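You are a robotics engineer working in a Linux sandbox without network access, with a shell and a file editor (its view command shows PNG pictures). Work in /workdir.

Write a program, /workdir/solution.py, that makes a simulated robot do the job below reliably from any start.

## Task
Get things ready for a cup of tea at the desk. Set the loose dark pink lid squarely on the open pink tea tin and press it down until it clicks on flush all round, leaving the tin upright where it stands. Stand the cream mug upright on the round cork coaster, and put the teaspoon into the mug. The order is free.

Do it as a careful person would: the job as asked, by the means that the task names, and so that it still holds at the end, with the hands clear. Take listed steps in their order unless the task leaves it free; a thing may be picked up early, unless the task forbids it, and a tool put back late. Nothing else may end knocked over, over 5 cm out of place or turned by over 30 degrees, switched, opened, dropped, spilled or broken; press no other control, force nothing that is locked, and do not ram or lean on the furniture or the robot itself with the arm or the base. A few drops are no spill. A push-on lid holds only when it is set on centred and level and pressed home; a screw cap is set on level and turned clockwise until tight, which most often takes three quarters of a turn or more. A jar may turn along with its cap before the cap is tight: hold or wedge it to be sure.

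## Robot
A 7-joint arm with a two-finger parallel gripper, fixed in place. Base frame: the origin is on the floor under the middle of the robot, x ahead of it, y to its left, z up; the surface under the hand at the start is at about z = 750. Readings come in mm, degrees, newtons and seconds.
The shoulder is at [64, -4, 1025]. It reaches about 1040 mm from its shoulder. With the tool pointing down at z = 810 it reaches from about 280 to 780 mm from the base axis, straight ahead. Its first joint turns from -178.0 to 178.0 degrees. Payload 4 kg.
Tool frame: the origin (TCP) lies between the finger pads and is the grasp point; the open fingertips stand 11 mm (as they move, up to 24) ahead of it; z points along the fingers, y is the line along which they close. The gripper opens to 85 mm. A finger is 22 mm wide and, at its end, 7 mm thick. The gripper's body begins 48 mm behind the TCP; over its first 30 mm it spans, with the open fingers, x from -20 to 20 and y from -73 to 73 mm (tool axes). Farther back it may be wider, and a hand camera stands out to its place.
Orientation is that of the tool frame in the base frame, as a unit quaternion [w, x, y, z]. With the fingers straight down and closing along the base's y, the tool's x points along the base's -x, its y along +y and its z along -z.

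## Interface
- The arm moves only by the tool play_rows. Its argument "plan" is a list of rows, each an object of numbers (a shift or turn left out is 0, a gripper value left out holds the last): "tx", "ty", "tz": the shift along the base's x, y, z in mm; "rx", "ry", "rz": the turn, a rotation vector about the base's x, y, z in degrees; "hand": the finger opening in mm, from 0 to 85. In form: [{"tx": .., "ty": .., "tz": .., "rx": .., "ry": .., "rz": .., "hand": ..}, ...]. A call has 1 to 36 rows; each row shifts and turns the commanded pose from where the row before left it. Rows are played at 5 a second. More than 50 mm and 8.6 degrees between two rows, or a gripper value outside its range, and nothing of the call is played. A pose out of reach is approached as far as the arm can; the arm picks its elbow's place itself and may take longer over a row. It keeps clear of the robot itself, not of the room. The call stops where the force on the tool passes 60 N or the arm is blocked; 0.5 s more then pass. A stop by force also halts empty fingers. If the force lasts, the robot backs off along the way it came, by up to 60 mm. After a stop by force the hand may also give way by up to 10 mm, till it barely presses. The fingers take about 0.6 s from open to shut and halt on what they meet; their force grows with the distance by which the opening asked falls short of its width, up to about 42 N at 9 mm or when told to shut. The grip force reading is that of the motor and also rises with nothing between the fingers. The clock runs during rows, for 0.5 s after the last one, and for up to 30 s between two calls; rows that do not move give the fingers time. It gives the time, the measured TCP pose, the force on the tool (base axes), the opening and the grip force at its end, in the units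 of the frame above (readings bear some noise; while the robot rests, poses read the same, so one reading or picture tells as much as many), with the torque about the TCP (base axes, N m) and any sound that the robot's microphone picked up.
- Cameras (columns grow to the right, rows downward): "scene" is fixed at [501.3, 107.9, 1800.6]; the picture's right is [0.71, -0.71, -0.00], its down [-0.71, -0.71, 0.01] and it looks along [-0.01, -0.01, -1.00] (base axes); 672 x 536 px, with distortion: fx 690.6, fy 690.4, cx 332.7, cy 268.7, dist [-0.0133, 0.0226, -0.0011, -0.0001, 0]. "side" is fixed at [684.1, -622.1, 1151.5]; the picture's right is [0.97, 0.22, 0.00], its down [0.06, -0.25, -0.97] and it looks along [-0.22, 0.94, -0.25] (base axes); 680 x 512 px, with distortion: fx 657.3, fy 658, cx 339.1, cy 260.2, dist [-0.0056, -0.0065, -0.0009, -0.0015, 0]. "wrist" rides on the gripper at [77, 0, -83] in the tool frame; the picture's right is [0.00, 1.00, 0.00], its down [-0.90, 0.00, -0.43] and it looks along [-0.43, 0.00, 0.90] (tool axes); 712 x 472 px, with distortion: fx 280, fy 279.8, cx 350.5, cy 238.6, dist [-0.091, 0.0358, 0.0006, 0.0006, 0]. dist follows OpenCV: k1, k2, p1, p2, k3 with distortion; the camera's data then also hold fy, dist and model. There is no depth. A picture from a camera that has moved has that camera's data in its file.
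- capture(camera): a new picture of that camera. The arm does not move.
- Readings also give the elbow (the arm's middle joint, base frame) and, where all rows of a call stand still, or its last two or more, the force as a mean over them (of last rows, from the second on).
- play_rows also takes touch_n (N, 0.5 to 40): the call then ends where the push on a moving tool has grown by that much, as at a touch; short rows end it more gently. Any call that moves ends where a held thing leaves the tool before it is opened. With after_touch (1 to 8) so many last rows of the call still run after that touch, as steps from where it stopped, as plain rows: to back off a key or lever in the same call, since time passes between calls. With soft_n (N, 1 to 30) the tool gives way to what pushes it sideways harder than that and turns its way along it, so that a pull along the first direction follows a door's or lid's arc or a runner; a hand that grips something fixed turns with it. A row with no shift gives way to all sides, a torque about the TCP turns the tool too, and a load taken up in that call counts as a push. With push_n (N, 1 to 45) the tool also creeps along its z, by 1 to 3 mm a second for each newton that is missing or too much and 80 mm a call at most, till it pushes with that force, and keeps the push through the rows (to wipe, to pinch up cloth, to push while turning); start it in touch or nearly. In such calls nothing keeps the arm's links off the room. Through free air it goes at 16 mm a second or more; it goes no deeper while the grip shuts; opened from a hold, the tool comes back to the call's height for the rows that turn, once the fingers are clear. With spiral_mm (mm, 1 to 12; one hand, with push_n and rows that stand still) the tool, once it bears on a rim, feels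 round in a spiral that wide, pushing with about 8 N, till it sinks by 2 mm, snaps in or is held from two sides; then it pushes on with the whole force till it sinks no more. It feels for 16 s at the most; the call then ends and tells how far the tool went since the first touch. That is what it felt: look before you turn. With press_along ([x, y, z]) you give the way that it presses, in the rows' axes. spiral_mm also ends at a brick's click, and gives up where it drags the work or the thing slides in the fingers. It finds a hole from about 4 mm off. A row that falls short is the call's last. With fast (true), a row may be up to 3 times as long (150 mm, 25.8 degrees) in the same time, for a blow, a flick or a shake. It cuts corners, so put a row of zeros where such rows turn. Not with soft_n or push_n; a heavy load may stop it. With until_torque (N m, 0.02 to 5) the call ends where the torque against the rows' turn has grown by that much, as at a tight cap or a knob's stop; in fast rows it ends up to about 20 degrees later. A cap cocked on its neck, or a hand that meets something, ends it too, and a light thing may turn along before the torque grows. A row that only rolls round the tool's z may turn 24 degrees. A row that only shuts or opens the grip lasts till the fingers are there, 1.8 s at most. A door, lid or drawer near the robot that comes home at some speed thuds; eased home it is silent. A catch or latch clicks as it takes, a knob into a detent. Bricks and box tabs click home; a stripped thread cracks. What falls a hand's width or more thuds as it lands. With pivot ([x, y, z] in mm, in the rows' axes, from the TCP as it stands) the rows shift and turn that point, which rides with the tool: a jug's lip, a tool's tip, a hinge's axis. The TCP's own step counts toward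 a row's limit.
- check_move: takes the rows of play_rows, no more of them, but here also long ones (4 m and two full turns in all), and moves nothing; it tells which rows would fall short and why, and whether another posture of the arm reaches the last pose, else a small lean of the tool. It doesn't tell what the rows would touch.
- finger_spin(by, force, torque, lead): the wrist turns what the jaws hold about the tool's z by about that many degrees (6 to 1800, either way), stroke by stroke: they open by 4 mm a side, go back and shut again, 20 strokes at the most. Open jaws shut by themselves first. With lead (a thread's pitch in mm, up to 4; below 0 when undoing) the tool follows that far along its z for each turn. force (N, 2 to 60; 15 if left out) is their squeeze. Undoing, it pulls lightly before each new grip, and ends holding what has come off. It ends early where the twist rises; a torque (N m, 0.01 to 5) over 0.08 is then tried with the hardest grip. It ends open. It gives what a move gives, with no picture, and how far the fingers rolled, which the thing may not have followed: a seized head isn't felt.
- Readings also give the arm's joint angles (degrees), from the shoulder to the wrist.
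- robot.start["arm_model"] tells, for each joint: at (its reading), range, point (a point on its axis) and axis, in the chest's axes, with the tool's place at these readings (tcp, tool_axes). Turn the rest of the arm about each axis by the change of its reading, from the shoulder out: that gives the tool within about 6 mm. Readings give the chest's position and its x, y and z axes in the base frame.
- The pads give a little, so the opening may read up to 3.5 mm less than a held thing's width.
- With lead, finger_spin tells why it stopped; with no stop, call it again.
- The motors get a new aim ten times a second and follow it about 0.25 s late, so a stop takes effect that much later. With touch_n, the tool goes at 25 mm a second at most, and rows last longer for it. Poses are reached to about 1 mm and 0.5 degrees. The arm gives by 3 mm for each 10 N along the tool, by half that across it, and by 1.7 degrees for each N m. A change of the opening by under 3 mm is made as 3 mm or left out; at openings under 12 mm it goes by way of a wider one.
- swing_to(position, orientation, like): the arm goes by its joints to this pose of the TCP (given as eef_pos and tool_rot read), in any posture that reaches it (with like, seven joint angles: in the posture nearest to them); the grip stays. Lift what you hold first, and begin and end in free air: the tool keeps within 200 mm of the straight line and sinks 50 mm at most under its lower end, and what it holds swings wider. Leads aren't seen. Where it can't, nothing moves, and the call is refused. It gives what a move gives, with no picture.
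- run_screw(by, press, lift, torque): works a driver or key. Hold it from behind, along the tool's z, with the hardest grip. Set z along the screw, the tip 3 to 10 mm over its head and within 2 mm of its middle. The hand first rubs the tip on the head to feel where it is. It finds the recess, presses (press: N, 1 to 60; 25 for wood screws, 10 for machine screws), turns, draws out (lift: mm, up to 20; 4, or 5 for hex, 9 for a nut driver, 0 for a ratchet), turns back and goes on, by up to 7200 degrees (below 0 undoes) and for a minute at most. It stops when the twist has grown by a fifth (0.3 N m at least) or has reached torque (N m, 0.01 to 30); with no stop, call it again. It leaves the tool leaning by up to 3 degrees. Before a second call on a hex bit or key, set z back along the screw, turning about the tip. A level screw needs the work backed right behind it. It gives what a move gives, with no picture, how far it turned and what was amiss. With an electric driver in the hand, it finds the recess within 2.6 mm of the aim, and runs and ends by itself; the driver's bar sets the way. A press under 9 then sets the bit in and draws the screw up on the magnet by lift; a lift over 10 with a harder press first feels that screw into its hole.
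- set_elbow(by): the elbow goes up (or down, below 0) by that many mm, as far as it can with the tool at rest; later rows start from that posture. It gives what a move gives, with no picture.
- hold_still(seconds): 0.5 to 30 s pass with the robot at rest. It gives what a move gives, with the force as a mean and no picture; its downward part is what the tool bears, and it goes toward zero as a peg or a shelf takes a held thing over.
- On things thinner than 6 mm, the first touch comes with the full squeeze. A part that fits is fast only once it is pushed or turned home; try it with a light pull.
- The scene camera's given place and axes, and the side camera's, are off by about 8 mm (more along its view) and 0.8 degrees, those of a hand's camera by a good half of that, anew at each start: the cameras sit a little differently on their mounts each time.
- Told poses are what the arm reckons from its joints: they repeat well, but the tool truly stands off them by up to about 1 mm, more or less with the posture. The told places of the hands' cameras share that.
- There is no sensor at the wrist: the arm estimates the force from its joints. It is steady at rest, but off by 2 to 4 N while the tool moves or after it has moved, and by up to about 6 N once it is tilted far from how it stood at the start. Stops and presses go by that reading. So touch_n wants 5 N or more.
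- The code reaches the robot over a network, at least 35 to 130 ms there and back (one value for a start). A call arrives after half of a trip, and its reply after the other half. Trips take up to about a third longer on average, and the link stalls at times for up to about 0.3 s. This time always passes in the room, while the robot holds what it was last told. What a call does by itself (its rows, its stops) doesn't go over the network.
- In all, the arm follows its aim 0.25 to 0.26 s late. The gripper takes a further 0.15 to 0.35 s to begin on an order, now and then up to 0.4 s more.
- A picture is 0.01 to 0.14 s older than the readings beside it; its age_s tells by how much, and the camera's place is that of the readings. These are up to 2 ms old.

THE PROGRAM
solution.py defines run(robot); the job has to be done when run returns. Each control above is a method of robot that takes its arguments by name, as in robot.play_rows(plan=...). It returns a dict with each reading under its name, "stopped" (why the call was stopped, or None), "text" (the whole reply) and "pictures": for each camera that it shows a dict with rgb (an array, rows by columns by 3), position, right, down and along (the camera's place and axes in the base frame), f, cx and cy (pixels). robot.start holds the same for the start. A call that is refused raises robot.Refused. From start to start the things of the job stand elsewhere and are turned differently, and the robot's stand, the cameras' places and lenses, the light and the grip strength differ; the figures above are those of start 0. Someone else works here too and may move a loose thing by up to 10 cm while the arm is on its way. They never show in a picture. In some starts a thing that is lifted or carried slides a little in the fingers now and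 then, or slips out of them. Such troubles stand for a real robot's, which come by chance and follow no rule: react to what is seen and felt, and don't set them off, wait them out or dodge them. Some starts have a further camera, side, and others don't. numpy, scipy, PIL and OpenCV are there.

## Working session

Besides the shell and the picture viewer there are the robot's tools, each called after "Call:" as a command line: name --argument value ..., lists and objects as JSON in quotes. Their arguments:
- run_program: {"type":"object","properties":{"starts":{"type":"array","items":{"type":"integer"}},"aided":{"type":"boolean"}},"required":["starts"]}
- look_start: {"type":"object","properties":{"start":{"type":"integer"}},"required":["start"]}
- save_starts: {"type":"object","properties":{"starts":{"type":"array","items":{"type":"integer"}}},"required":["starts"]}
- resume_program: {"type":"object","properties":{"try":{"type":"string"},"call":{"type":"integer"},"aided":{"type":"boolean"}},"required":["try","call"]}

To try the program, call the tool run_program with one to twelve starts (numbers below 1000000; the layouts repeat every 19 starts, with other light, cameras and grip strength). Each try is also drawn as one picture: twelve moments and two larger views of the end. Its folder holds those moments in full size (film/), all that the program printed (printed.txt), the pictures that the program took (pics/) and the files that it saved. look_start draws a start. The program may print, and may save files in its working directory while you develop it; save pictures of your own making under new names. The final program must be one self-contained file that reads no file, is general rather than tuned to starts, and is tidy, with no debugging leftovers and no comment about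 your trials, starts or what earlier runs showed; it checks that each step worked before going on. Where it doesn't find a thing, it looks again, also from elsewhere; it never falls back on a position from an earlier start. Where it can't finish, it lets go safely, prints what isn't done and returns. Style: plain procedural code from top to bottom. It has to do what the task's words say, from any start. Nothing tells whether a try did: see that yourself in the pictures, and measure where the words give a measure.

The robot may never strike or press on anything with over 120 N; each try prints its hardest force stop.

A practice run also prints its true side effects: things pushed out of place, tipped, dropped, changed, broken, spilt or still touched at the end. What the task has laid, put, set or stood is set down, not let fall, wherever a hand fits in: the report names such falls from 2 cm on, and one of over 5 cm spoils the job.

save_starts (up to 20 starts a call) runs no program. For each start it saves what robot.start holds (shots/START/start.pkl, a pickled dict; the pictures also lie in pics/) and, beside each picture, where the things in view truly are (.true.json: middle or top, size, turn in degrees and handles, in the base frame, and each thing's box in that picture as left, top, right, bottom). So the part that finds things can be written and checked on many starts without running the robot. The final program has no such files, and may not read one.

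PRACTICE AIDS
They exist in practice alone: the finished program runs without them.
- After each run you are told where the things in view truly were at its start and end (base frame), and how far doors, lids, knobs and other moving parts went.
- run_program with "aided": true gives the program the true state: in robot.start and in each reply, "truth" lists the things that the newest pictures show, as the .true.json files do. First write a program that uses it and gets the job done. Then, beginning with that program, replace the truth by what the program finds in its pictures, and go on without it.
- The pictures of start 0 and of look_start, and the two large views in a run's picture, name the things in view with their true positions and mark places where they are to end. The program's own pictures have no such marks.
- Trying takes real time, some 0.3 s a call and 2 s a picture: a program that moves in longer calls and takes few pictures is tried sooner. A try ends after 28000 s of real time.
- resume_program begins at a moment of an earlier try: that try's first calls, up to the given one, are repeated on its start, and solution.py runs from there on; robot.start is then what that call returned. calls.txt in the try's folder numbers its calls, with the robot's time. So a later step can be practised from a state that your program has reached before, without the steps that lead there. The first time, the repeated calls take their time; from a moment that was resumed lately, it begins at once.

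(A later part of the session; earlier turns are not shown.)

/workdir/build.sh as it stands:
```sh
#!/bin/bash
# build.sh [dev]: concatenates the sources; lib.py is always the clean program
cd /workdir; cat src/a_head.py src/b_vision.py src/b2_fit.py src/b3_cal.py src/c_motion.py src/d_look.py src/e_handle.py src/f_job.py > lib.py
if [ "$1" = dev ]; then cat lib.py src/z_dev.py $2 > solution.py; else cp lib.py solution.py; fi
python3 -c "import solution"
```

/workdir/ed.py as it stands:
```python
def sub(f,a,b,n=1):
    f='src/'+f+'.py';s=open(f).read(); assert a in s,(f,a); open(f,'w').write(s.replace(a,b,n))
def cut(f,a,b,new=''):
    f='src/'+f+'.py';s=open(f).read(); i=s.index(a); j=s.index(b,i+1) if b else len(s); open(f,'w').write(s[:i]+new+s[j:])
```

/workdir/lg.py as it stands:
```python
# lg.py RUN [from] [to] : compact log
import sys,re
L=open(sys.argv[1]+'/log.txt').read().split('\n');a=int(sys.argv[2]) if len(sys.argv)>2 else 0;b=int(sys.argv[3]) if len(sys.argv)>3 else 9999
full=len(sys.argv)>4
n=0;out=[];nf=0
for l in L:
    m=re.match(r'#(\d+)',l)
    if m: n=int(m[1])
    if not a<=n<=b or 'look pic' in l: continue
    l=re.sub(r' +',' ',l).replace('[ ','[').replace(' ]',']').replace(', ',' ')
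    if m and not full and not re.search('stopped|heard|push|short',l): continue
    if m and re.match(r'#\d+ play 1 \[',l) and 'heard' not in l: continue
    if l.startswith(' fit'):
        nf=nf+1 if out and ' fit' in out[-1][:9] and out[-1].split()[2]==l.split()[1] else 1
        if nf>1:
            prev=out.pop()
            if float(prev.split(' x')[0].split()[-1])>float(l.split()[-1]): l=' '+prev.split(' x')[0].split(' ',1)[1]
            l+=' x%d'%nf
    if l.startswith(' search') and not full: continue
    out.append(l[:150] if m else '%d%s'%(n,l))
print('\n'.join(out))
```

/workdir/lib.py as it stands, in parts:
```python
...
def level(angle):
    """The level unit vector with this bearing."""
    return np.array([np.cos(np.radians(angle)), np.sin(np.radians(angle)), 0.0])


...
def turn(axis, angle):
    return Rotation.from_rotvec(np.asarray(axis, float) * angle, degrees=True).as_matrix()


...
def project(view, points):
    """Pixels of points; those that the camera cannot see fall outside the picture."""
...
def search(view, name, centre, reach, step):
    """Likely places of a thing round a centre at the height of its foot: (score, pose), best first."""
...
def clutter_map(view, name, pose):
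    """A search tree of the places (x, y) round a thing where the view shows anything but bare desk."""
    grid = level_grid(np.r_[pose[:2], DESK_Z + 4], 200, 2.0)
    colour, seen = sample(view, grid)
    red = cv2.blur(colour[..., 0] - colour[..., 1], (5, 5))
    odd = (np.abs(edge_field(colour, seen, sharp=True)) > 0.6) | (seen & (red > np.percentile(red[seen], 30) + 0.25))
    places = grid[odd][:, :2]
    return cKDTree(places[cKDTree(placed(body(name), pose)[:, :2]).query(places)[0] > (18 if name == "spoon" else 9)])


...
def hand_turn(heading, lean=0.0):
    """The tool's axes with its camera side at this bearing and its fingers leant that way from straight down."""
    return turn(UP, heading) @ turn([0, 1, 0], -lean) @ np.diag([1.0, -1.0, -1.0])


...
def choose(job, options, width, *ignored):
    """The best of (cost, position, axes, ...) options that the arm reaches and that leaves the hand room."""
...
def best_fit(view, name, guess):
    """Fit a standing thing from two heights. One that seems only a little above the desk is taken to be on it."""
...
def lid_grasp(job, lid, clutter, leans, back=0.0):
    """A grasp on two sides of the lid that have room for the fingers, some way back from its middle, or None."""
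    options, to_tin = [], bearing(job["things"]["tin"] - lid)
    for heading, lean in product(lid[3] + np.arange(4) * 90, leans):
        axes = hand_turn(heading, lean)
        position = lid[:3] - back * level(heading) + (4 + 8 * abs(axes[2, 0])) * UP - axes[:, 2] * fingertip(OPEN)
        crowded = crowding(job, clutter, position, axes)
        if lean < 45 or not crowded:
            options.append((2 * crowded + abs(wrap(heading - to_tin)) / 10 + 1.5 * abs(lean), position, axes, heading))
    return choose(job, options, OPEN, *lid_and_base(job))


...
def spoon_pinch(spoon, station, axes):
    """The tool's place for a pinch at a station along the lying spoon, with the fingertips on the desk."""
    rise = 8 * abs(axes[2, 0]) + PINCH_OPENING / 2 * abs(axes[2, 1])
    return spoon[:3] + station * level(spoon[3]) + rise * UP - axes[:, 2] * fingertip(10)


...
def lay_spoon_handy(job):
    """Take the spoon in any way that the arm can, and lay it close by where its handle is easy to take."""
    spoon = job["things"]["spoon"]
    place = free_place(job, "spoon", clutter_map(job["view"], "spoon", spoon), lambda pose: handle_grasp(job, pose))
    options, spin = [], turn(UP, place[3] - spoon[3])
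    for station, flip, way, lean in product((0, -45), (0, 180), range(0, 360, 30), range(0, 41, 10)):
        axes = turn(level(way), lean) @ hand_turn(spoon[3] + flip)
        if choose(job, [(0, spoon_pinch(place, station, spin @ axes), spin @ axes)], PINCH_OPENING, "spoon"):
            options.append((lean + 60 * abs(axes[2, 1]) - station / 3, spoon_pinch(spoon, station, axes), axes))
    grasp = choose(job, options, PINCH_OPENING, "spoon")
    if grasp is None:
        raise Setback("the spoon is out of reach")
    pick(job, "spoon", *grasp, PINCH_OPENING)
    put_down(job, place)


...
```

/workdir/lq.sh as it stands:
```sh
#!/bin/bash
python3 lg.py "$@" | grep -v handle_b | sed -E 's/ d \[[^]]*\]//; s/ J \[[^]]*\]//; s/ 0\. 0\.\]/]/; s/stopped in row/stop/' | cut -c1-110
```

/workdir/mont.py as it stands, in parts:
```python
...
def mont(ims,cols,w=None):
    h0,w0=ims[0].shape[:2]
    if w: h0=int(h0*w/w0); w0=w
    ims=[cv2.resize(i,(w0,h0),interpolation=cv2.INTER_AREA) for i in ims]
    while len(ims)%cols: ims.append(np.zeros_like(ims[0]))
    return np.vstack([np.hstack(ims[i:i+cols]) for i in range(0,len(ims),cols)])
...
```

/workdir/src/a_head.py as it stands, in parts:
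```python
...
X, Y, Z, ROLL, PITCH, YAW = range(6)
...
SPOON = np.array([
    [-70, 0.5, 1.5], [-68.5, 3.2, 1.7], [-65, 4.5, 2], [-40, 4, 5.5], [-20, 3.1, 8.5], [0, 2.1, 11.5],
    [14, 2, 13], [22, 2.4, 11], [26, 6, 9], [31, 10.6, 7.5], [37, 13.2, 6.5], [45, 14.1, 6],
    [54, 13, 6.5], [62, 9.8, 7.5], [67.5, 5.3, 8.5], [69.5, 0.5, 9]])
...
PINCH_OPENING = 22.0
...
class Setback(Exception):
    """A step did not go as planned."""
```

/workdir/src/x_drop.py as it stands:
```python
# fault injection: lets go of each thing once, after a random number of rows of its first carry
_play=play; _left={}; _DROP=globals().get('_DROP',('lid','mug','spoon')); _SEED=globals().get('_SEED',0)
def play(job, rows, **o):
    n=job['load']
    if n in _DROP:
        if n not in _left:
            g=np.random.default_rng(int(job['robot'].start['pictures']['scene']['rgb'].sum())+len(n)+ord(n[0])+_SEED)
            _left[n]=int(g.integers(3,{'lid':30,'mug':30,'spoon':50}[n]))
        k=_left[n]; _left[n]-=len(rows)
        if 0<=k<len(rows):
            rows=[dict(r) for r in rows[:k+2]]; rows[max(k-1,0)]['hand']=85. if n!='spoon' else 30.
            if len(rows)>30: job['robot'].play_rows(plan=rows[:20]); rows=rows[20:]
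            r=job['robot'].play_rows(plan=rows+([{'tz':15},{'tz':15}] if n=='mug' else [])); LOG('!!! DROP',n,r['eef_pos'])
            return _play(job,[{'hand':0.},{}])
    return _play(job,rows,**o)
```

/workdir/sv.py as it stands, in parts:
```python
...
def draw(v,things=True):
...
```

```bash
cd /workdir; f(){ n=$(python3 lg.py runs/020_start$1 | grep -m1 "$2" | grep -o '^[0-9]*'); ./lq.sh runs/020_start$1 $((n-$3)) $((n+$4)) f | grep -v "^#.* play [1] [^{]" | cut -c1-100; echo; }; f 21 "no free" 9 0 | grep -v "^#"; f 21 "DROP mug" 4 0; f 26 "not sit well" 9 4 | grep -v search; f 26 "not come to" 9 0| grep -v search; python3 lg.py runs/020_start28 | grep -E "!!!|set_hold lid|fit lid.*x[4-9]" | cut -c1-60 | head -32
```

```text
129 search lid 0.93 [582.6 100.1 85.] 0.00 [395.1 -93.4 0.]
129 fit lid [583.7 99.3 757.8 82.6] 1.00 x4
137!!! SETBACK there is no free place to lay the lid

#195 play 8 {'touch_n': 8} [793.5 -101.5 833.5] F [0.4 -2.0 -1.0] w 85.1
#196 play 6 {'touch_n': 6} [792.7 -101.7 826.7] F [-0.5 -2.4 -0.8] w 85.1
#197 play 2 [792.7 -101.4 826.6] F [-0.8 -1.7 -0.3] w 77.1
197 set_hold mug [-26.5 -0.4 71.9] [20.3 0.3 154.]
#198 play 2 [792.0 -102.0 847.4] F [0.4 -2.2 -5.3] w 77.1
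#199 play 17 [727.6 41.5 897.7] F [0.9 -0.8 -2.2] w 85.1
199!!! DROP mug [727.6 41.5 897.7]

#131 play 4 [710.3 159.5 891.2] F [-0.1 0.2 0.3] w 85.2
132 fit mug [709.6 160. 753.6 -130.] 0.82 x2
#134 play 2 [709.5 159.2 871.9] F [0.0 -0.1 0.0] w 85.2
#135 play 8 {'touch_n': 8} [710.1 159.9 833.3] F [0.2 0.5 -0.4] w 85.2
#136 play 5 {'touch_n': 6} [709.2 160.0 826.8] F [-0.1 0.6 1.2] w 85.2
#137 play 2 [709.0 159.8 826.7] F [-0.8 0.0 0.6] w 82.3
137 set_hold mug [-19.1 0.3 74.3] [14.8 0.1 -143.9]
#138 play 2 [709.1 159.7 846.3] F [0.4 -1.1 -3.7] w 82.3
#139 play 14 [741.3 125.3 846.9] F [-0.2 1.1 -1.5] w 82.3
140 fit coaster [664.6 221.7 749.1 0.] 0.99 x4
140 fit mug floor [736.6 117.6 748.4 -55.5 0.3 0.2] 0.45 x28
140!!! SETBACK the mug does not sit well between the fingers
#142 play 14 [708.9 159.7 847.1] F [-0.6 0.5 -2.5] w 82.3
#143 play 3 {'touch_n': 8} [708.3 159.7 832.2] F [0.3 -0.4 -2.7] w 82.3
#144 play 9 {'touch_n': 6} [709.4 159.5 826.8] F [-0.4 0.3 -2.1] w 82.3 stop 9: the force on the too

159 fit coaster [664.6 221.9 749.1 0.] 1.00 x4
159 fit mug floor [734.5 119. 760.1 -56.6 0. 0.3] 0.49 x28
159 set_hold mug [-36. -2.8 97.7] [14.8 -0. -144.9]
#161 play 13 [667.9 231.2 874.6] F [-0.2 0.2 -2.0] w 82.0
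162 fit mug floor [661.8 222.7 785. -56.6 -0.1 -0.2] 0.56 x28
162 set_hold mug [-34.1 -4. 92.] [14.8 -0. -144.9]
#164 play 3 [669.2 231.3 868.4] F [-0.8 -0.1 -2.2] w 82.0
165 fit mug floor [662.1 225.5 784.8 -56.6 0.1 0.3] 0.54 x28
165 set_hold mug [-34.7 -3.8 93.6] [14.8 -0. -144.9]
#167 play 2 {'touch_n': 8} [669.3 231.8 861.0] F [-0.5 -0.5 -2.1] w 82.0
#168 play 13 {'touch_n': 6} [669.6 231.4 845.7] F [-0.3 0.4 -2.3] w 82.0
168!!! SETBACK the mug did not come to rest on the coaster

49 set_hold lid [0.8 0.4 15.5] [-0.2 0.1 -0.]
52 set_hold lid [-0.2 0.1 16.1] [-0.2 0.1 -0.1]
55 set_hold lid [-0.7 -0. 16.4] [-0.2 0.1 0.3]
57!!! DROP lid [426.6 270.4 892.8]
59!!! SETBACK the lid slipped out of the fingers
89 fit lid [587.3 304.7 759. 15.5 0. 0.] d [-0. -0.3 3. -0.3
94 set_hold lid [0.1 -0.3 15.4] [0.1 0.1 0.2]
112 fit lid [498.8 424.5 758.7 75.9 0. 0.] d [-0.1 -0.1 2.6 
117 set_hold lid [-0.4 0.5 15.8] [0.1 -0.1 -0.1]
135 fit lid [393.9 514.2 758.9 0.4 0. 0.] d [-0. 0. 0.5 0. 0
140 set_hold lid [0.5 -0.7 15.3] [-0.1 0.2 0.1]
158 fit lid [334.5 424.4 758.8 74.8 0. 0.] d [-0. 0. 2.8 -0.
163 set_hold lid [-0.8 0.2 16.1] [0.1 0.1 -0.3]
166!!! SETBACK the lid slipped out of the fingers
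183 fit lid [431. 439.4 758.6 45.6 0. 0.] d [0.1 -0. 2.6 0.2
188 set_hold lid [-0.5 -0. 15.4] [0.1 0.2 -0.2]
206 fit lid [492. 409.8 758.1 30.5 0. 0.] d [-0. 0. 2. 0. 0.
211 set_hold lid [-0.2 0.6 15.2] [-0.3 -0.1 -0.2]
229 fit lid [401.5 514.6 758.7 15.7 0. 0.] d [-0. -0. -0. -0
234 set_hold lid [0.2 0.7 15.9] [-0.2 0.3 0.3]
252 fit lid [448.3 455.6 758.6 0.7 0. 0.] d [-0.1 -0.1 2.5 -
257 set_hold lid [0.2 0. 16.3] [-0.2 -0.2 -0.4]
275 fit lid [344.3 530.5 758.8 76.3 0. 0.] d [-0. -0.1 2.9 0
280 set_hold lid [0.7 0.3 15.2] [0.1 0.1 -0.1]
286!!! SETBACK the lid lies upside down
300 fit lid [330.1 470.5 758.6 61.1 0. 0.] d [-0. 0.1 2.5 0.
305 set_hold lid [0.8 -0.2 14.9] [0.1 0.1 0.2]
323 fit lid [422.5 469.8 758.3 45.7 0. 0.] d [-0. -0. 2.2 0.
328 set_hold lid [-0.7 0.2 28.7] [54.9 0.2 -0.]
336 fit lid [428.5 470.4 752.6 74.8 0. 0.] d [0.3 -0.1 -3.4 
351 set_hold lid [0. -0.2 15.4] [-0. -0.2 0.4]
354 set_hold lid [-0.7 0. 22.4] [-0. -0.2 -0.2]
```

```bash
cd /workdir && n=$(python3 lg.py runs/020_start36 | grep -m1 "missed the spoon" | grep -o '^[0-9]*'); ./lq.sh runs/020_start36 $((n-10)) $n f | grep -v "^#.* play [1] [^{]" | cut -c1-100; cat > t58.py <<EOF
import pickle; from lib import *; from sv import draw,mont; from PIL import Image
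def V(s,n): return min(pickle.load(open(f'runs/020_start{s}/views.pkl','rb')),key=lambda v:abs(v['n']-n))
ims=[]
for s,n in ((28,136),(28,184),(21,130)):
    v=V(s,n); p,_=best_fit(v,'lid',search(v,'lid',np.r_[v['origin'][:2],750],60,1.5)[0][1]); c=clutter_map(v,'lid',p).data
    im=v['rgb'].copy()
    for u in project(v,np.c_[c,np.full(len(c),754)]).astype(int): cv2.circle(im,tuple(map(int,u)),1,(0,255,0),-1)
    ims.append(draw(dict(v,rgb=im,things={})))
ims+=[draw(V(26,141)),draw(V(36,$n-8)),draw(V(36,$n-4))]
m=mont(ims,3,520);(m if hasattr(m,'save') else Image.fromarray(m)).save('v/a.png')
EOF
python3 t58.py
```

```text
#196 play 8 [538.8 192.2 923.6] F [0.0 -0.5 -1.1] w 85.2
197 search spoon 0.73 [587.3 212.1 0.] 0.35 [635.3 174.6 172.]
197 fit spoon [588.4 211.4 756. 0.6] 0.61 x4
#199 play 2 [538.8 192.2 923.7] F [0.0 -0.5 -1.1] w 22.1
#200 play 9 [539.3 217.6 822.2] F [0.9 0.7 0.5] w 22.1
201 fit spoon [587.7 212.3 754.7 0.] 0.67 x2
#203 play 3 [539.7 218.7 801.9] F [1.9 -0.5 0.5] w 22.1
#204 play 4 {'touch_n': 8} [539.4 217.2 783.2] F [1.4 1.4 -0.5] w 22.1
#205 play 9 {'touch_n': 6} [540.0 218.6 779.5] F [1.3 0.9 0.4] w 22.1 stop 7: the force on the tool 
#206 play 2 [540.0 218.7 779.5] F [1.4 1.4 -0.5] w 0.0
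206!!! SETBACK the fingers missed the spoon
```

View /workdir/v/a.png

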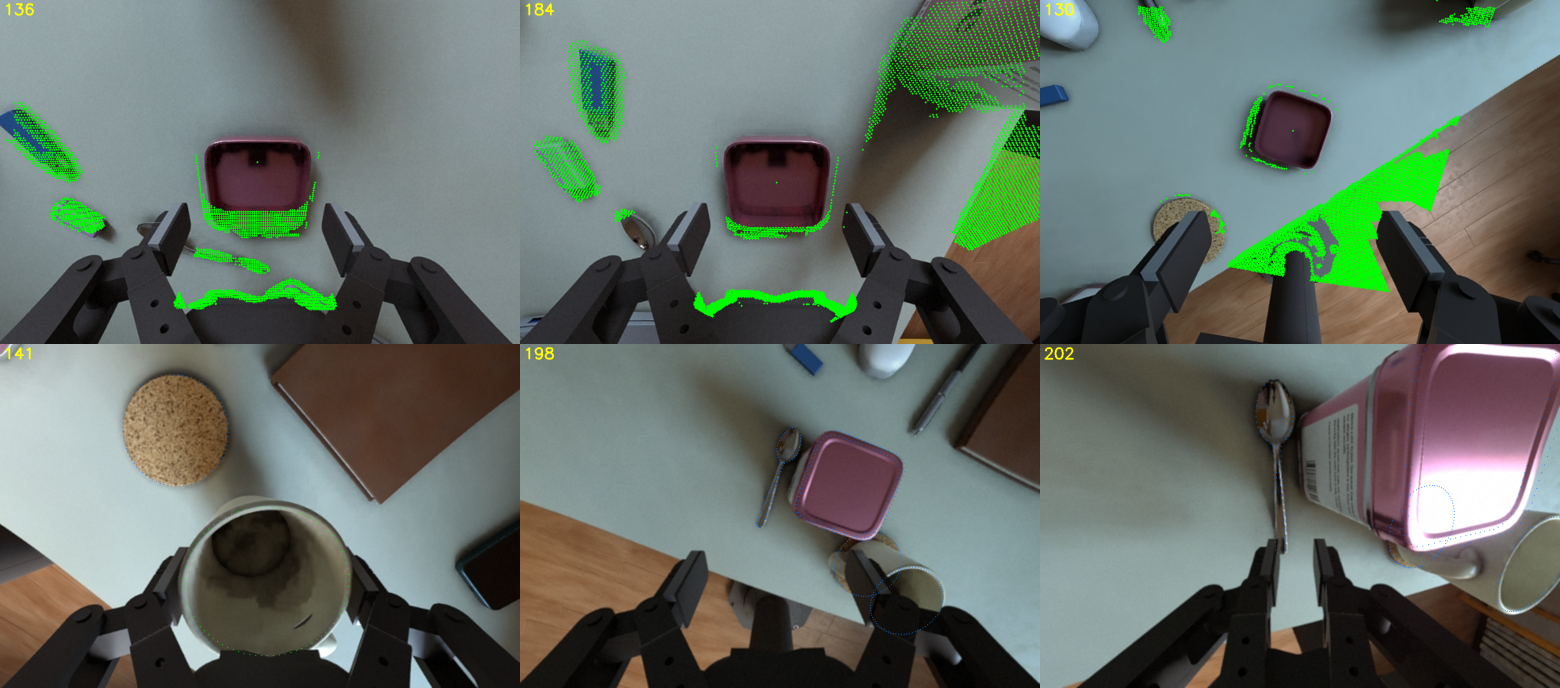

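```bash
cd /workdir && cat > e1.py <<'EOF'
from ed import *
sub('b2_fit','(18 if name == "spoon" else 9)','(18 if name == "spoon" else 15)')
sub('f_job','if lean < 45 or not crowded:','if lean < 45 or crowded < 10:')
cut('f_job','''    for station, flip, way, lean in''','''    grasp = choose(job, options, PINCH_OPENING, "spoon")
    if grasp is None:
        raise Setback("the spoon is out''','''    for station, flip, way, lean in product((0, -25, -45), (0, 180), range(0, 360, 15), range(0, 51, 10)):
        axes = turn(level(spoon[3] + way), lean) @ hand_turn(spoon[3] + flip)
        low_enough = PINCH_OPENING * abs(axes[2, 1]) < np.interp(station, SPOON[:, 0], SPOON[:, 2]) - 1.5
        if low_enough and choose(job, [(0, spoon_pinch(place, station, spin @ axes), spin @ axes)], PINCH_OPENING, "spoon"):
            options.append((lean + 60 * abs(axes[2, 1]) - station / 3, spoon_pinch(spoon, station, axes), axes))
''')
EOF
python3 e1.py; ./build.sh dev src/x_drop.py; (python3 t57.py 0 & python3 t57.py 1; wait) | cut -c1-120; python3 - <<'EOF'
import glob,re,numpy as np
S={'mug floor':[], 'lid':[], 'held spoon':[]}; Z=[]
for f in sorted(glob.glob('runs/017*/log.txt')+glob.glob('runs/019*/log.txt')+glob.glob('runs/020*/log.txt')):
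    L=open(f).read().split('\n'); cur=[]; hold=False; z=0
    for l in L:
        m=re.match(r'\s+fit (mug floor|lid|held spoon) ',l)
        if m: cur.append(float(l.split()[-1])); nm=m[1]
        elif 'set_hold' in l:
            if cur: S[nm].append(max(cur))
            hold='mug' in l; cur=[]
        else:
            cur=[]
            m=re.search(r'\[[-\d.]+, [-\d.]+, ([-\d.]+)\] F .* w ([\d.]+)',l)
            if m and hold:
                if float(m[2])>84: hold=False
                else: z=max(z,float(m[1]))
    Z.append('%s:%.0f'%(f.split('start')[1].split('/')[0],z-827))
for k,v in S.items(): print(k,len(v),sorted(v)[:14])
print(*Z)
EOF
```

```text
8 the spoon is out of  85 104 3
0 the spoon is out of  113 68 3
h h h l3 h h l2 l2 l2 h h l2 h h l3 h h h l2 h h l5 h h h h l2 h h h h l2 l2 h h l2 h h h h h X h h h X l3 l2 h h h l2 h
13 the spoon is out of  101 72 3
11 the spoon is out of  170 87 2
12 the spoon is out of  73 230 3
8 the spoon is out of  77 125 4
h h h h l3 h h l2 l2 l2 h l3 h h h l2 h h h X h h h h l2 h l2 l2 l3 l3 h h h h h X h h h h l2 l3 h h X l2 h l2 l2 l2 h h
mug floor 52 [0.49, 0.49, 0.54, 0.54, 0.55, 0.56, 0.56, 0.57, 0.6, 0.62, 0.62, 0.63, 0.64, 0.68]
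lid 49 [0.8, 0.82, 0.82, 0.84, 0.88, 0.88, 0.9, 0.92, 0.92, 0.92, 0.92, 0.93, 0.93, 0.93]
held spoon 16 [0.73, 0.76, 0.77, 0.77, 0.77, 0.78, 0.79, 0.82, 0.84, 0.84, 0.84, 0.87, 0.89, 0.9]
10:23 11:23 12:24 13:22 14:23 15:22 16:22 17:22 18:28 1:25 10:23 11:22 12:24 8:21 21:20 23:23 24:22 25:22 26:48 28:44 32:26 36:24
```

```bash
cd /workdir && ls && cat build.sh && wc -l src/*.py && cat src/a_head.py src/b_vision.py
```

```text
build.sh
cal.pkl
crops.pkl
dev.py
e1.py
ed.py
held.py
lg.py
lib.py
lib_old.py
lq.sh
mg.pkl
mg_data.py
mont.py
mv.py
pics
runs
shots
solution.py
sp.pkl
sp_data.py
spg.pkl
src
start0
sv.py
t1.py
t2.py
t20.py
t21.py
t22.py
t23.py
t24.npy
t24.py
t25.py
t26.py
t27.py
t28.py
t29.py
t3.py
t30.py
t31.py
t32.py
t33.py
t4.py
t40.py
t41.py
t42.py
t43.py
t44.py
t45.py
t46.py
t47.py
t48.py
t49.py
t5.py
t50.py
t51.py
t52.py
t53.py
t54.py
t55.py
t56.py
t57.py
t58.py
t6.py
t7.py
t8.py
truth.py
v
#!/bin/bash
# build.sh [dev]: concatenates the sources; lib.py is always the clean program
cd /workdir; cat src/a_head.py src/b_vision.py src/b2_fit.py src/b3_cal.py src/c_motion.py src/d_look.py src/e_handle.py src/f_job.py > lib.py
if [ "$1" = dev ]; then cat lib.py src/z_dev.py $2 > solution.py; else cp lib.py solution.py; fi
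python3 -c "import solution"
   53 src/a_head.py
   95 src/b2_fit.py
   35 src/b3_cal.py
  212 src/b_vision.py
  130 src/c_motion.py
  159 src/d_look.py
  120 src/e_handle.py
  308 src/f_job.py
    7 src/x_base.py
   24 src/x_collect.py
   15 src/x_drop.py
   17 src/x_hook.py
   22 src/x_rel.py
   45 src/z_dev.py
 1242 total
"""Get a desk ready for tea: mug on the coaster, lid on the tin, teaspoon in the mug.

Lengths are in mm, angles in degrees, forces in N. The pose of a thing is
[x, y, z, yaw, pitch, roll], where z is the height of its foot.
"""
from itertools import product

import cv2
import numpy as np
from scipy.ndimage import gaussian_filter, gaussian_filter1d, map_coordinates, maximum_filter1d
from scipy.optimize import least_squares
from scipy.spatial import cKDTree
from scipy.spatial.transform import Rotation

DESK_Z = 750.0
UP = np.array([0.0, 0.0, 1.0])
X, Y, Z, ROLL, PITCH, YAW = range(6)

# Top outline of each upright thing as a rounded square: half width, corner radius, height.
SHAPES = {
    "coaster": (49.8, 49.8, 6.0),
    "mug": (37.8, 37.8, 94.5),
    "mug floor": (33.0, 33.0, 8.0),
    "tin": (35.9, 13.0, 112.5),
    "lid": (37.5, 14.0, 17.5),
}
# The teaspoon as it lies: distance from its middle towards the bowl, half width, height.
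SPOON = np.array([
    [-70, 0.5, 1.5], [-68.5, 3.2, 1.7], [-65, 4.5, 2], [-40, 4, 5.5], [-20, 3.1, 8.5], [0, 2.1, 11.5],
    [14, 2, 13], [22, 2.4, 11], [26, 6, 9], [31, 10.6, 7.5], [37, 13.2, 6.5], [45, 14.1, 6],
    [54, 13, 6.5], [62, 9.8, 7.5], [67.5, 5.3, 8.5], [69.5, 0.5, 9]])
# Edges of an open finger pad as the hand camera sees them: from, to (y from the pad's face), samples.
PAD_EDGES = [((9.7, 5.5, 9), (9.7, 1.5, 9), 10), ((6, 0.04, 11), (-6, 0.04, 11), 12),
             ((-11, 0.02, 5), (-11, 0.02, -20), 18)]
# The hand behind its fingers, as boxes in the tool frame: body, base, wrist, two cameras, plug.
HAND_BOXES = [((-20, -73, -92), (20, 73, -48)), ((-38, -38, -130), (38, 38, -90)),
              ((-45, -45, -200), (45, 45, -130)), ((38, -22, -120), (98, 22, -76)),
              ((45, -46, -165), (75, 46, -127)), ((-59, -22, -120), (-38, 22, -74))]
CAMERA_IN_HAND = np.array([77.0, 0.0, -83.0])
OPEN = 85.0
PINCH_OPENING = 22.0
HELD_WIDTH = {"lid": (72.0, 84.0), "mug": (70.0, 83.0), "spoon": (0.8, 14.0)}
ON_EDGE_WIDTH = 6.0
# How far over the desk the hand and its load travel at least. The mug stays low, as a fall would tip it.
CLEARANCE = {None: 40.0, "lid": 40.0, "spoon": 40.0, "mug": 20.0}
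LID_HOME = 98.0
ATTEMPTS = 6


class Setback(Exception):
    """A step did not go as planned."""


# ---------------------------------------------------------------- geometry

def wrap(angle, period=360.0):
    return (angle + period / 2) % period - period / 2


def level(angle):
    """The level unit vector with this bearing."""
    return np.array([np.cos(np.radians(angle)), np.sin(np.radians(angle)), 0.0])


def bearing(vector):
    return np.degrees(np.arctan2(vector[1], vector[0]))


def turn(axis, angle):
    return Rotation.from_rotvec(np.asarray(axis, float) * angle, degrees=True).as_matrix()


def apart(a, b):
    """The level distance between two places."""
    return np.hypot(a[0] - b[0], a[1] - b[1])


def axes_of(pose):
    return Rotation.from_euler("ZYX", pose[3:], degrees=True).as_matrix()


def pose_of(position, axes):
    return np.r_[position, Rotation.from_matrix(axes).as_euler("ZYX", degrees=True)]


def shifted(pose, change, origin, axes):
    """A pose after a change: a shift along the given axes and a turn about them at the origin."""
    spin = turn(axes @ change[3:], 1)
    return pose_of(origin + axes @ change[:3] + spin @ (pose[:3] - origin), spin @ axes_of(pose))


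def placed(points, pose):
    """Points of a thing's own frame in the base frame."""
    return points @ axes_of(pose).T + pose[:3]


def outline(name):
    """Evenly spaced points round a thing's top outline, and their outward normals."""
    if name in ("spoon", "held spoon"):
        corners = np.vstack([SPOON * [1, -1, 1], SPOON[::-1]])
    else:
        half, radius, height = SHAPES[name]
        rays = np.array([level(a) for a in np.arange(1, 360, 2)])
        corners = np.sign(rays) * (half - radius) + rays * radius + height * UP
    corners = np.vstack([corners, corners[0]])
    run = np.r_[0, np.cumsum(np.linalg.norm(np.diff(corners, axis=0), axis=1))]
    stations = np.linspace(0, run[-1], 160, endpoint=False)
    points = np.column_stack([np.interp(stations, run, c) for c in corners.T])
    normals = np.cross(np.roll(points, -1, 0) - np.roll(points, 1, 0), UP)
    return points, normals / np.linalg.norm(normals, axis=1, keepdims=True)


def box(low, high):
    """Points about 8 mm apart on the faces of a box."""
    ticks = [np.linspace(a, b, int((b - a) / 8) + 2) for a, b in zip(low, high)]
    points = np.stack(np.meshgrid(*ticks), -1).reshape(-1, 3)
    return points[((points == low) | (points == high)).any(1)]


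def body(name):
    """Points on a thing's surface, in its own frame."""
    rim = outline(name)[0][::4]
    if name == "spoon":
        return rim
    wall = np.vstack([rim * [1.03, 1.03, s] for s in np.linspace(0, 1, int(rim[0, 2] / 8) + 2)])
    if name == "mug":
        return np.vstack([wall, box((39, -7, 20), (77, 7, 84))])
    return np.vstack([wall] + [rim * [s, s, 1] for s in (0.25, 0.5, 0.75)])


# ---------------------------------------------------------------- cameras

def mounted(picture, mount=np.zeros(6)):
    """A picture with its camera's place corrected by a shift and a turn in the camera's axes."""
    axes = Rotation.from_matrix(np.column_stack([picture[k] for k in ("right", "down", "along")]))
    return dict(picture, origin=picture["position"] + axes.apply(mount[:3]),
                axes=(axes * Rotation.from_rotvec(mount[3:], degrees=True)).as_matrix())


def project(view, points):
    """Pixels of points; those that the camera cannot see fall outside the picture."""
    q = (points - view["origin"]) @ view["axes"]
    x, y = (q[..., i] / np.maximum(q[..., 2], 1.0) for i in (0, 1))
    k1, k2, p1, p2, k3 = view.get("dist", np.zeros(5))
    r = x * x + y * y
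    gain = 1 + r * (k1 + r * (k2 + r * k3))
    u = view["cx"] + view["f"] * (x * gain + 2 * p1 * x * y + p2 * (r + 2 * x * x))
    v = view["cy"] + view.get("fy", view["f"]) * (y * gain + p1 * (r + 2 * y * y) + 2 * p2 * x * y)
    return np.where(((q[..., 2] > 1) & (r < 3))[..., None], np.stack([u, v], -1), -99.0)


def fingertip(width):
    """How far the fingertips stand ahead of the TCP at an opening."""
    return np.sqrt(57.15 ** 2 - (width / 2 - 6.3) ** 2) - 33.15


def behind_hand(view, points):
    """Which points the gripper hides from its own camera."""
    position, axes, width = view["hand"]
    eye, rays = (view["origin"] - position) @ axes, (points - view["origin"]) @ axes
    hidden = np.zeros(points.shape[:-1], bool)
    for x in (-12, 0, 12):
        part = (x - eye[0]) / np.minimum(rays[..., 0], -1e-6)
        out = np.abs(eye[1] + part * rays[..., 1]) - width / 2
        back = fingertip(width) - eye[2] - part * rays[..., 2]
        hidden |= (part < 1.1) & ((back > 75) | ((back > -2) & (out > -3) & (out < 16 + 0.6 * back)))
    return hidden


def sample(view, points):
    """The logarithm of the colour at a grid of points, and which of them the camera sees."""
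    pixels = project(view, points).astype(np.float32)
    rows, columns = view["rgb"].shape[:2]
    seen = ((pixels >= 0) & (pixels <= [columns - 1, rows - 1])).all(-1)
    if "hand" in view:
        seen &= ~behind_hand(view, points)
    colour = cv2.remap(view["rgb"].astype(np.float32), pixels, None, cv2.INTER_LINEAR,
                       borderMode=cv2.BORDER_REPLICATE)
    return np.log(colour + 12), seen


# ---------------------------------------------------------------- finding things

def ramp(value, zero, one):
    return np.clip((value - zero) / (one - zero), 0, 1)


def level_grid(centre, reach, step):
    ticks = np.arange(-reach, reach + step / 2, step)
    return np.stack(np.meshgrid(ticks, ticks, [0.0]), -1)[:, :, 0] + centre[:3]


def edge_field(colour, seen, sharp):
    """Edges as complex numbers: twice their direction, and a strength up to 1. Sharp leaves out soft shadows."""
    detail = cv2.GaussianBlur(colour, (0, 0), 0.7 if sharp else 0.9)
    if sharp:
        detail -= cv2.GaussianBlur(colour, (0, 0), 1.3)
    slope = np.gradient(detail, axis=1) + 1j * np.gradient(detail, axis=0)
    field = gaussian_filter((slope ** 2).mean(-1), 0.6)
    faint = 0.015 if sharp else 0.03
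    return cv2.erode(seen.astype(np.uint8), np.ones((7, 7))) * field / (np.abs(field) + faint ** 2)


def gather(image, offsets, weights=1.0):
    """At each pixel, the weighted mean of an image over a set of pixel offsets."""
    cells = np.rint(offsets[:, :2]).astype(int)
    reach = np.abs(cells).max()
    kernel = np.zeros((2 * reach + 1, 2 * reach + 1), np.float32)
    np.add.at(kernel, (cells[:, 1] + reach, cells[:, 0] + reach), weights / len(cells))
    return cv2.filter2D(np.ascontiguousarray(image, np.float32), -1, kernel, borderType=cv2.BORDER_REPLICATE)


def colour_match(name, colour, step):
    """From 0 to 1: whether the colours in and round a thing's outline are the thing's own."""
    points, normals = outline(name)
    grey, red, yellow = colour.mean(-1), colour[..., 0] - colour[..., 1], colour[..., 1] - colour[..., 2]
    bare = (cv2.blur(red, (5, 5)) < 0.13).astype(np.float32)
    around = np.vstack([points + normals * d for d in (10, 16, 22)]) / step
    within = np.vstack([points * s for s in (0.3, 0.5, 0.65, 0.8)]) / step
    share = gather(bare, around)
    on_desk = ramp(share, 0.05, 0.3)
    if name == "spoon":
        return ramp(share, 0.2, 0.55)
    lighter, redder, yellower = (gather(c, within) - gather(c * bare, around) / np.maximum(share, 0.01)
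                                 for c in (grey, red, yellow))
    if name == "lid":
        return on_desk * ramp(redder, 0.25, 0.45) * ramp(yellower, 0.2, 0.05)
    if name == "coaster":
        return on_desk * ramp(redder, 0.1, 0.2) * ramp(yellower, 0.12, 0.25) * ramp(lighter, -0.8, -0.45)
    if name == "mug":
        rim = gather(grey, points / step) - gather(grey, within)
        return on_desk * ramp(redder, 0.4, 0.3) * ramp(yellower, -0.02, 0.08) * ramp(rim, 0.1, 0.4)
    return on_desk * ramp(redder, 0.42, 0.3) * ramp(lighter, 0.0, -0.3)


def search(view, name, centre, reach, step):
    """Likely places of a thing round a centre at the height of its foot: (score, pose), best first."""
    points, normals = outline(name)
    grid = level_grid(centre, reach, step)
    colour, seen = sample(view, grid + points[:, 2].mean() * UP)
    edges = edge_field(colour, seen, sharp=name == "spoon")
    parts = [(points[:, 0] > 22, 1.0), (points[:, 0] <= 22, 1.3)] if name == "spoon" else [(slice(None), 1.0)]
    yaws = {"spoon": range(0, 360, 4), "lid": range(0, 90, 5), "tin": range(0, 90, 5)}.get(name, [0])
    if name == "mug":
        points = points - 2 * normals
    best, best_yaw = np.zeros(seen.shape), np.zeros(seen.shape)
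    for yaw in yaws:
        to_cells = turn(UP, yaw).T / step
        doubled = ((normals[:, 0] + 1j * normals[:, 1]) * np.exp(1j * np.radians(yaw))) ** 2
        match = np.min([gather(edges.real, points[part] @ to_cells, weight * doubled[part].real)
                        + gather(edges.imag, points[part] @ to_cells, weight * doubled[part].imag)
                        for part, weight in parts], axis=0)
        if name == "spoon":
            match += 0.06 - 0.4 * gather(np.abs(edges), (points + 11 * normals) @ to_cells)
        best_yaw[match > best] = yaw
        best = np.maximum(best, match)
    best *= colour_match(name, colour, step) * seen
    found = []
    for _ in range(3):
        peak = np.unravel_index(best.argmax(), best.shape)
        found.append((best[peak], np.r_[grid[peak], best_yaw[peak], 0, 0]))
        best[np.linalg.norm(grid - grid[peak], axis=-1) < 60] = 0
    return found
```

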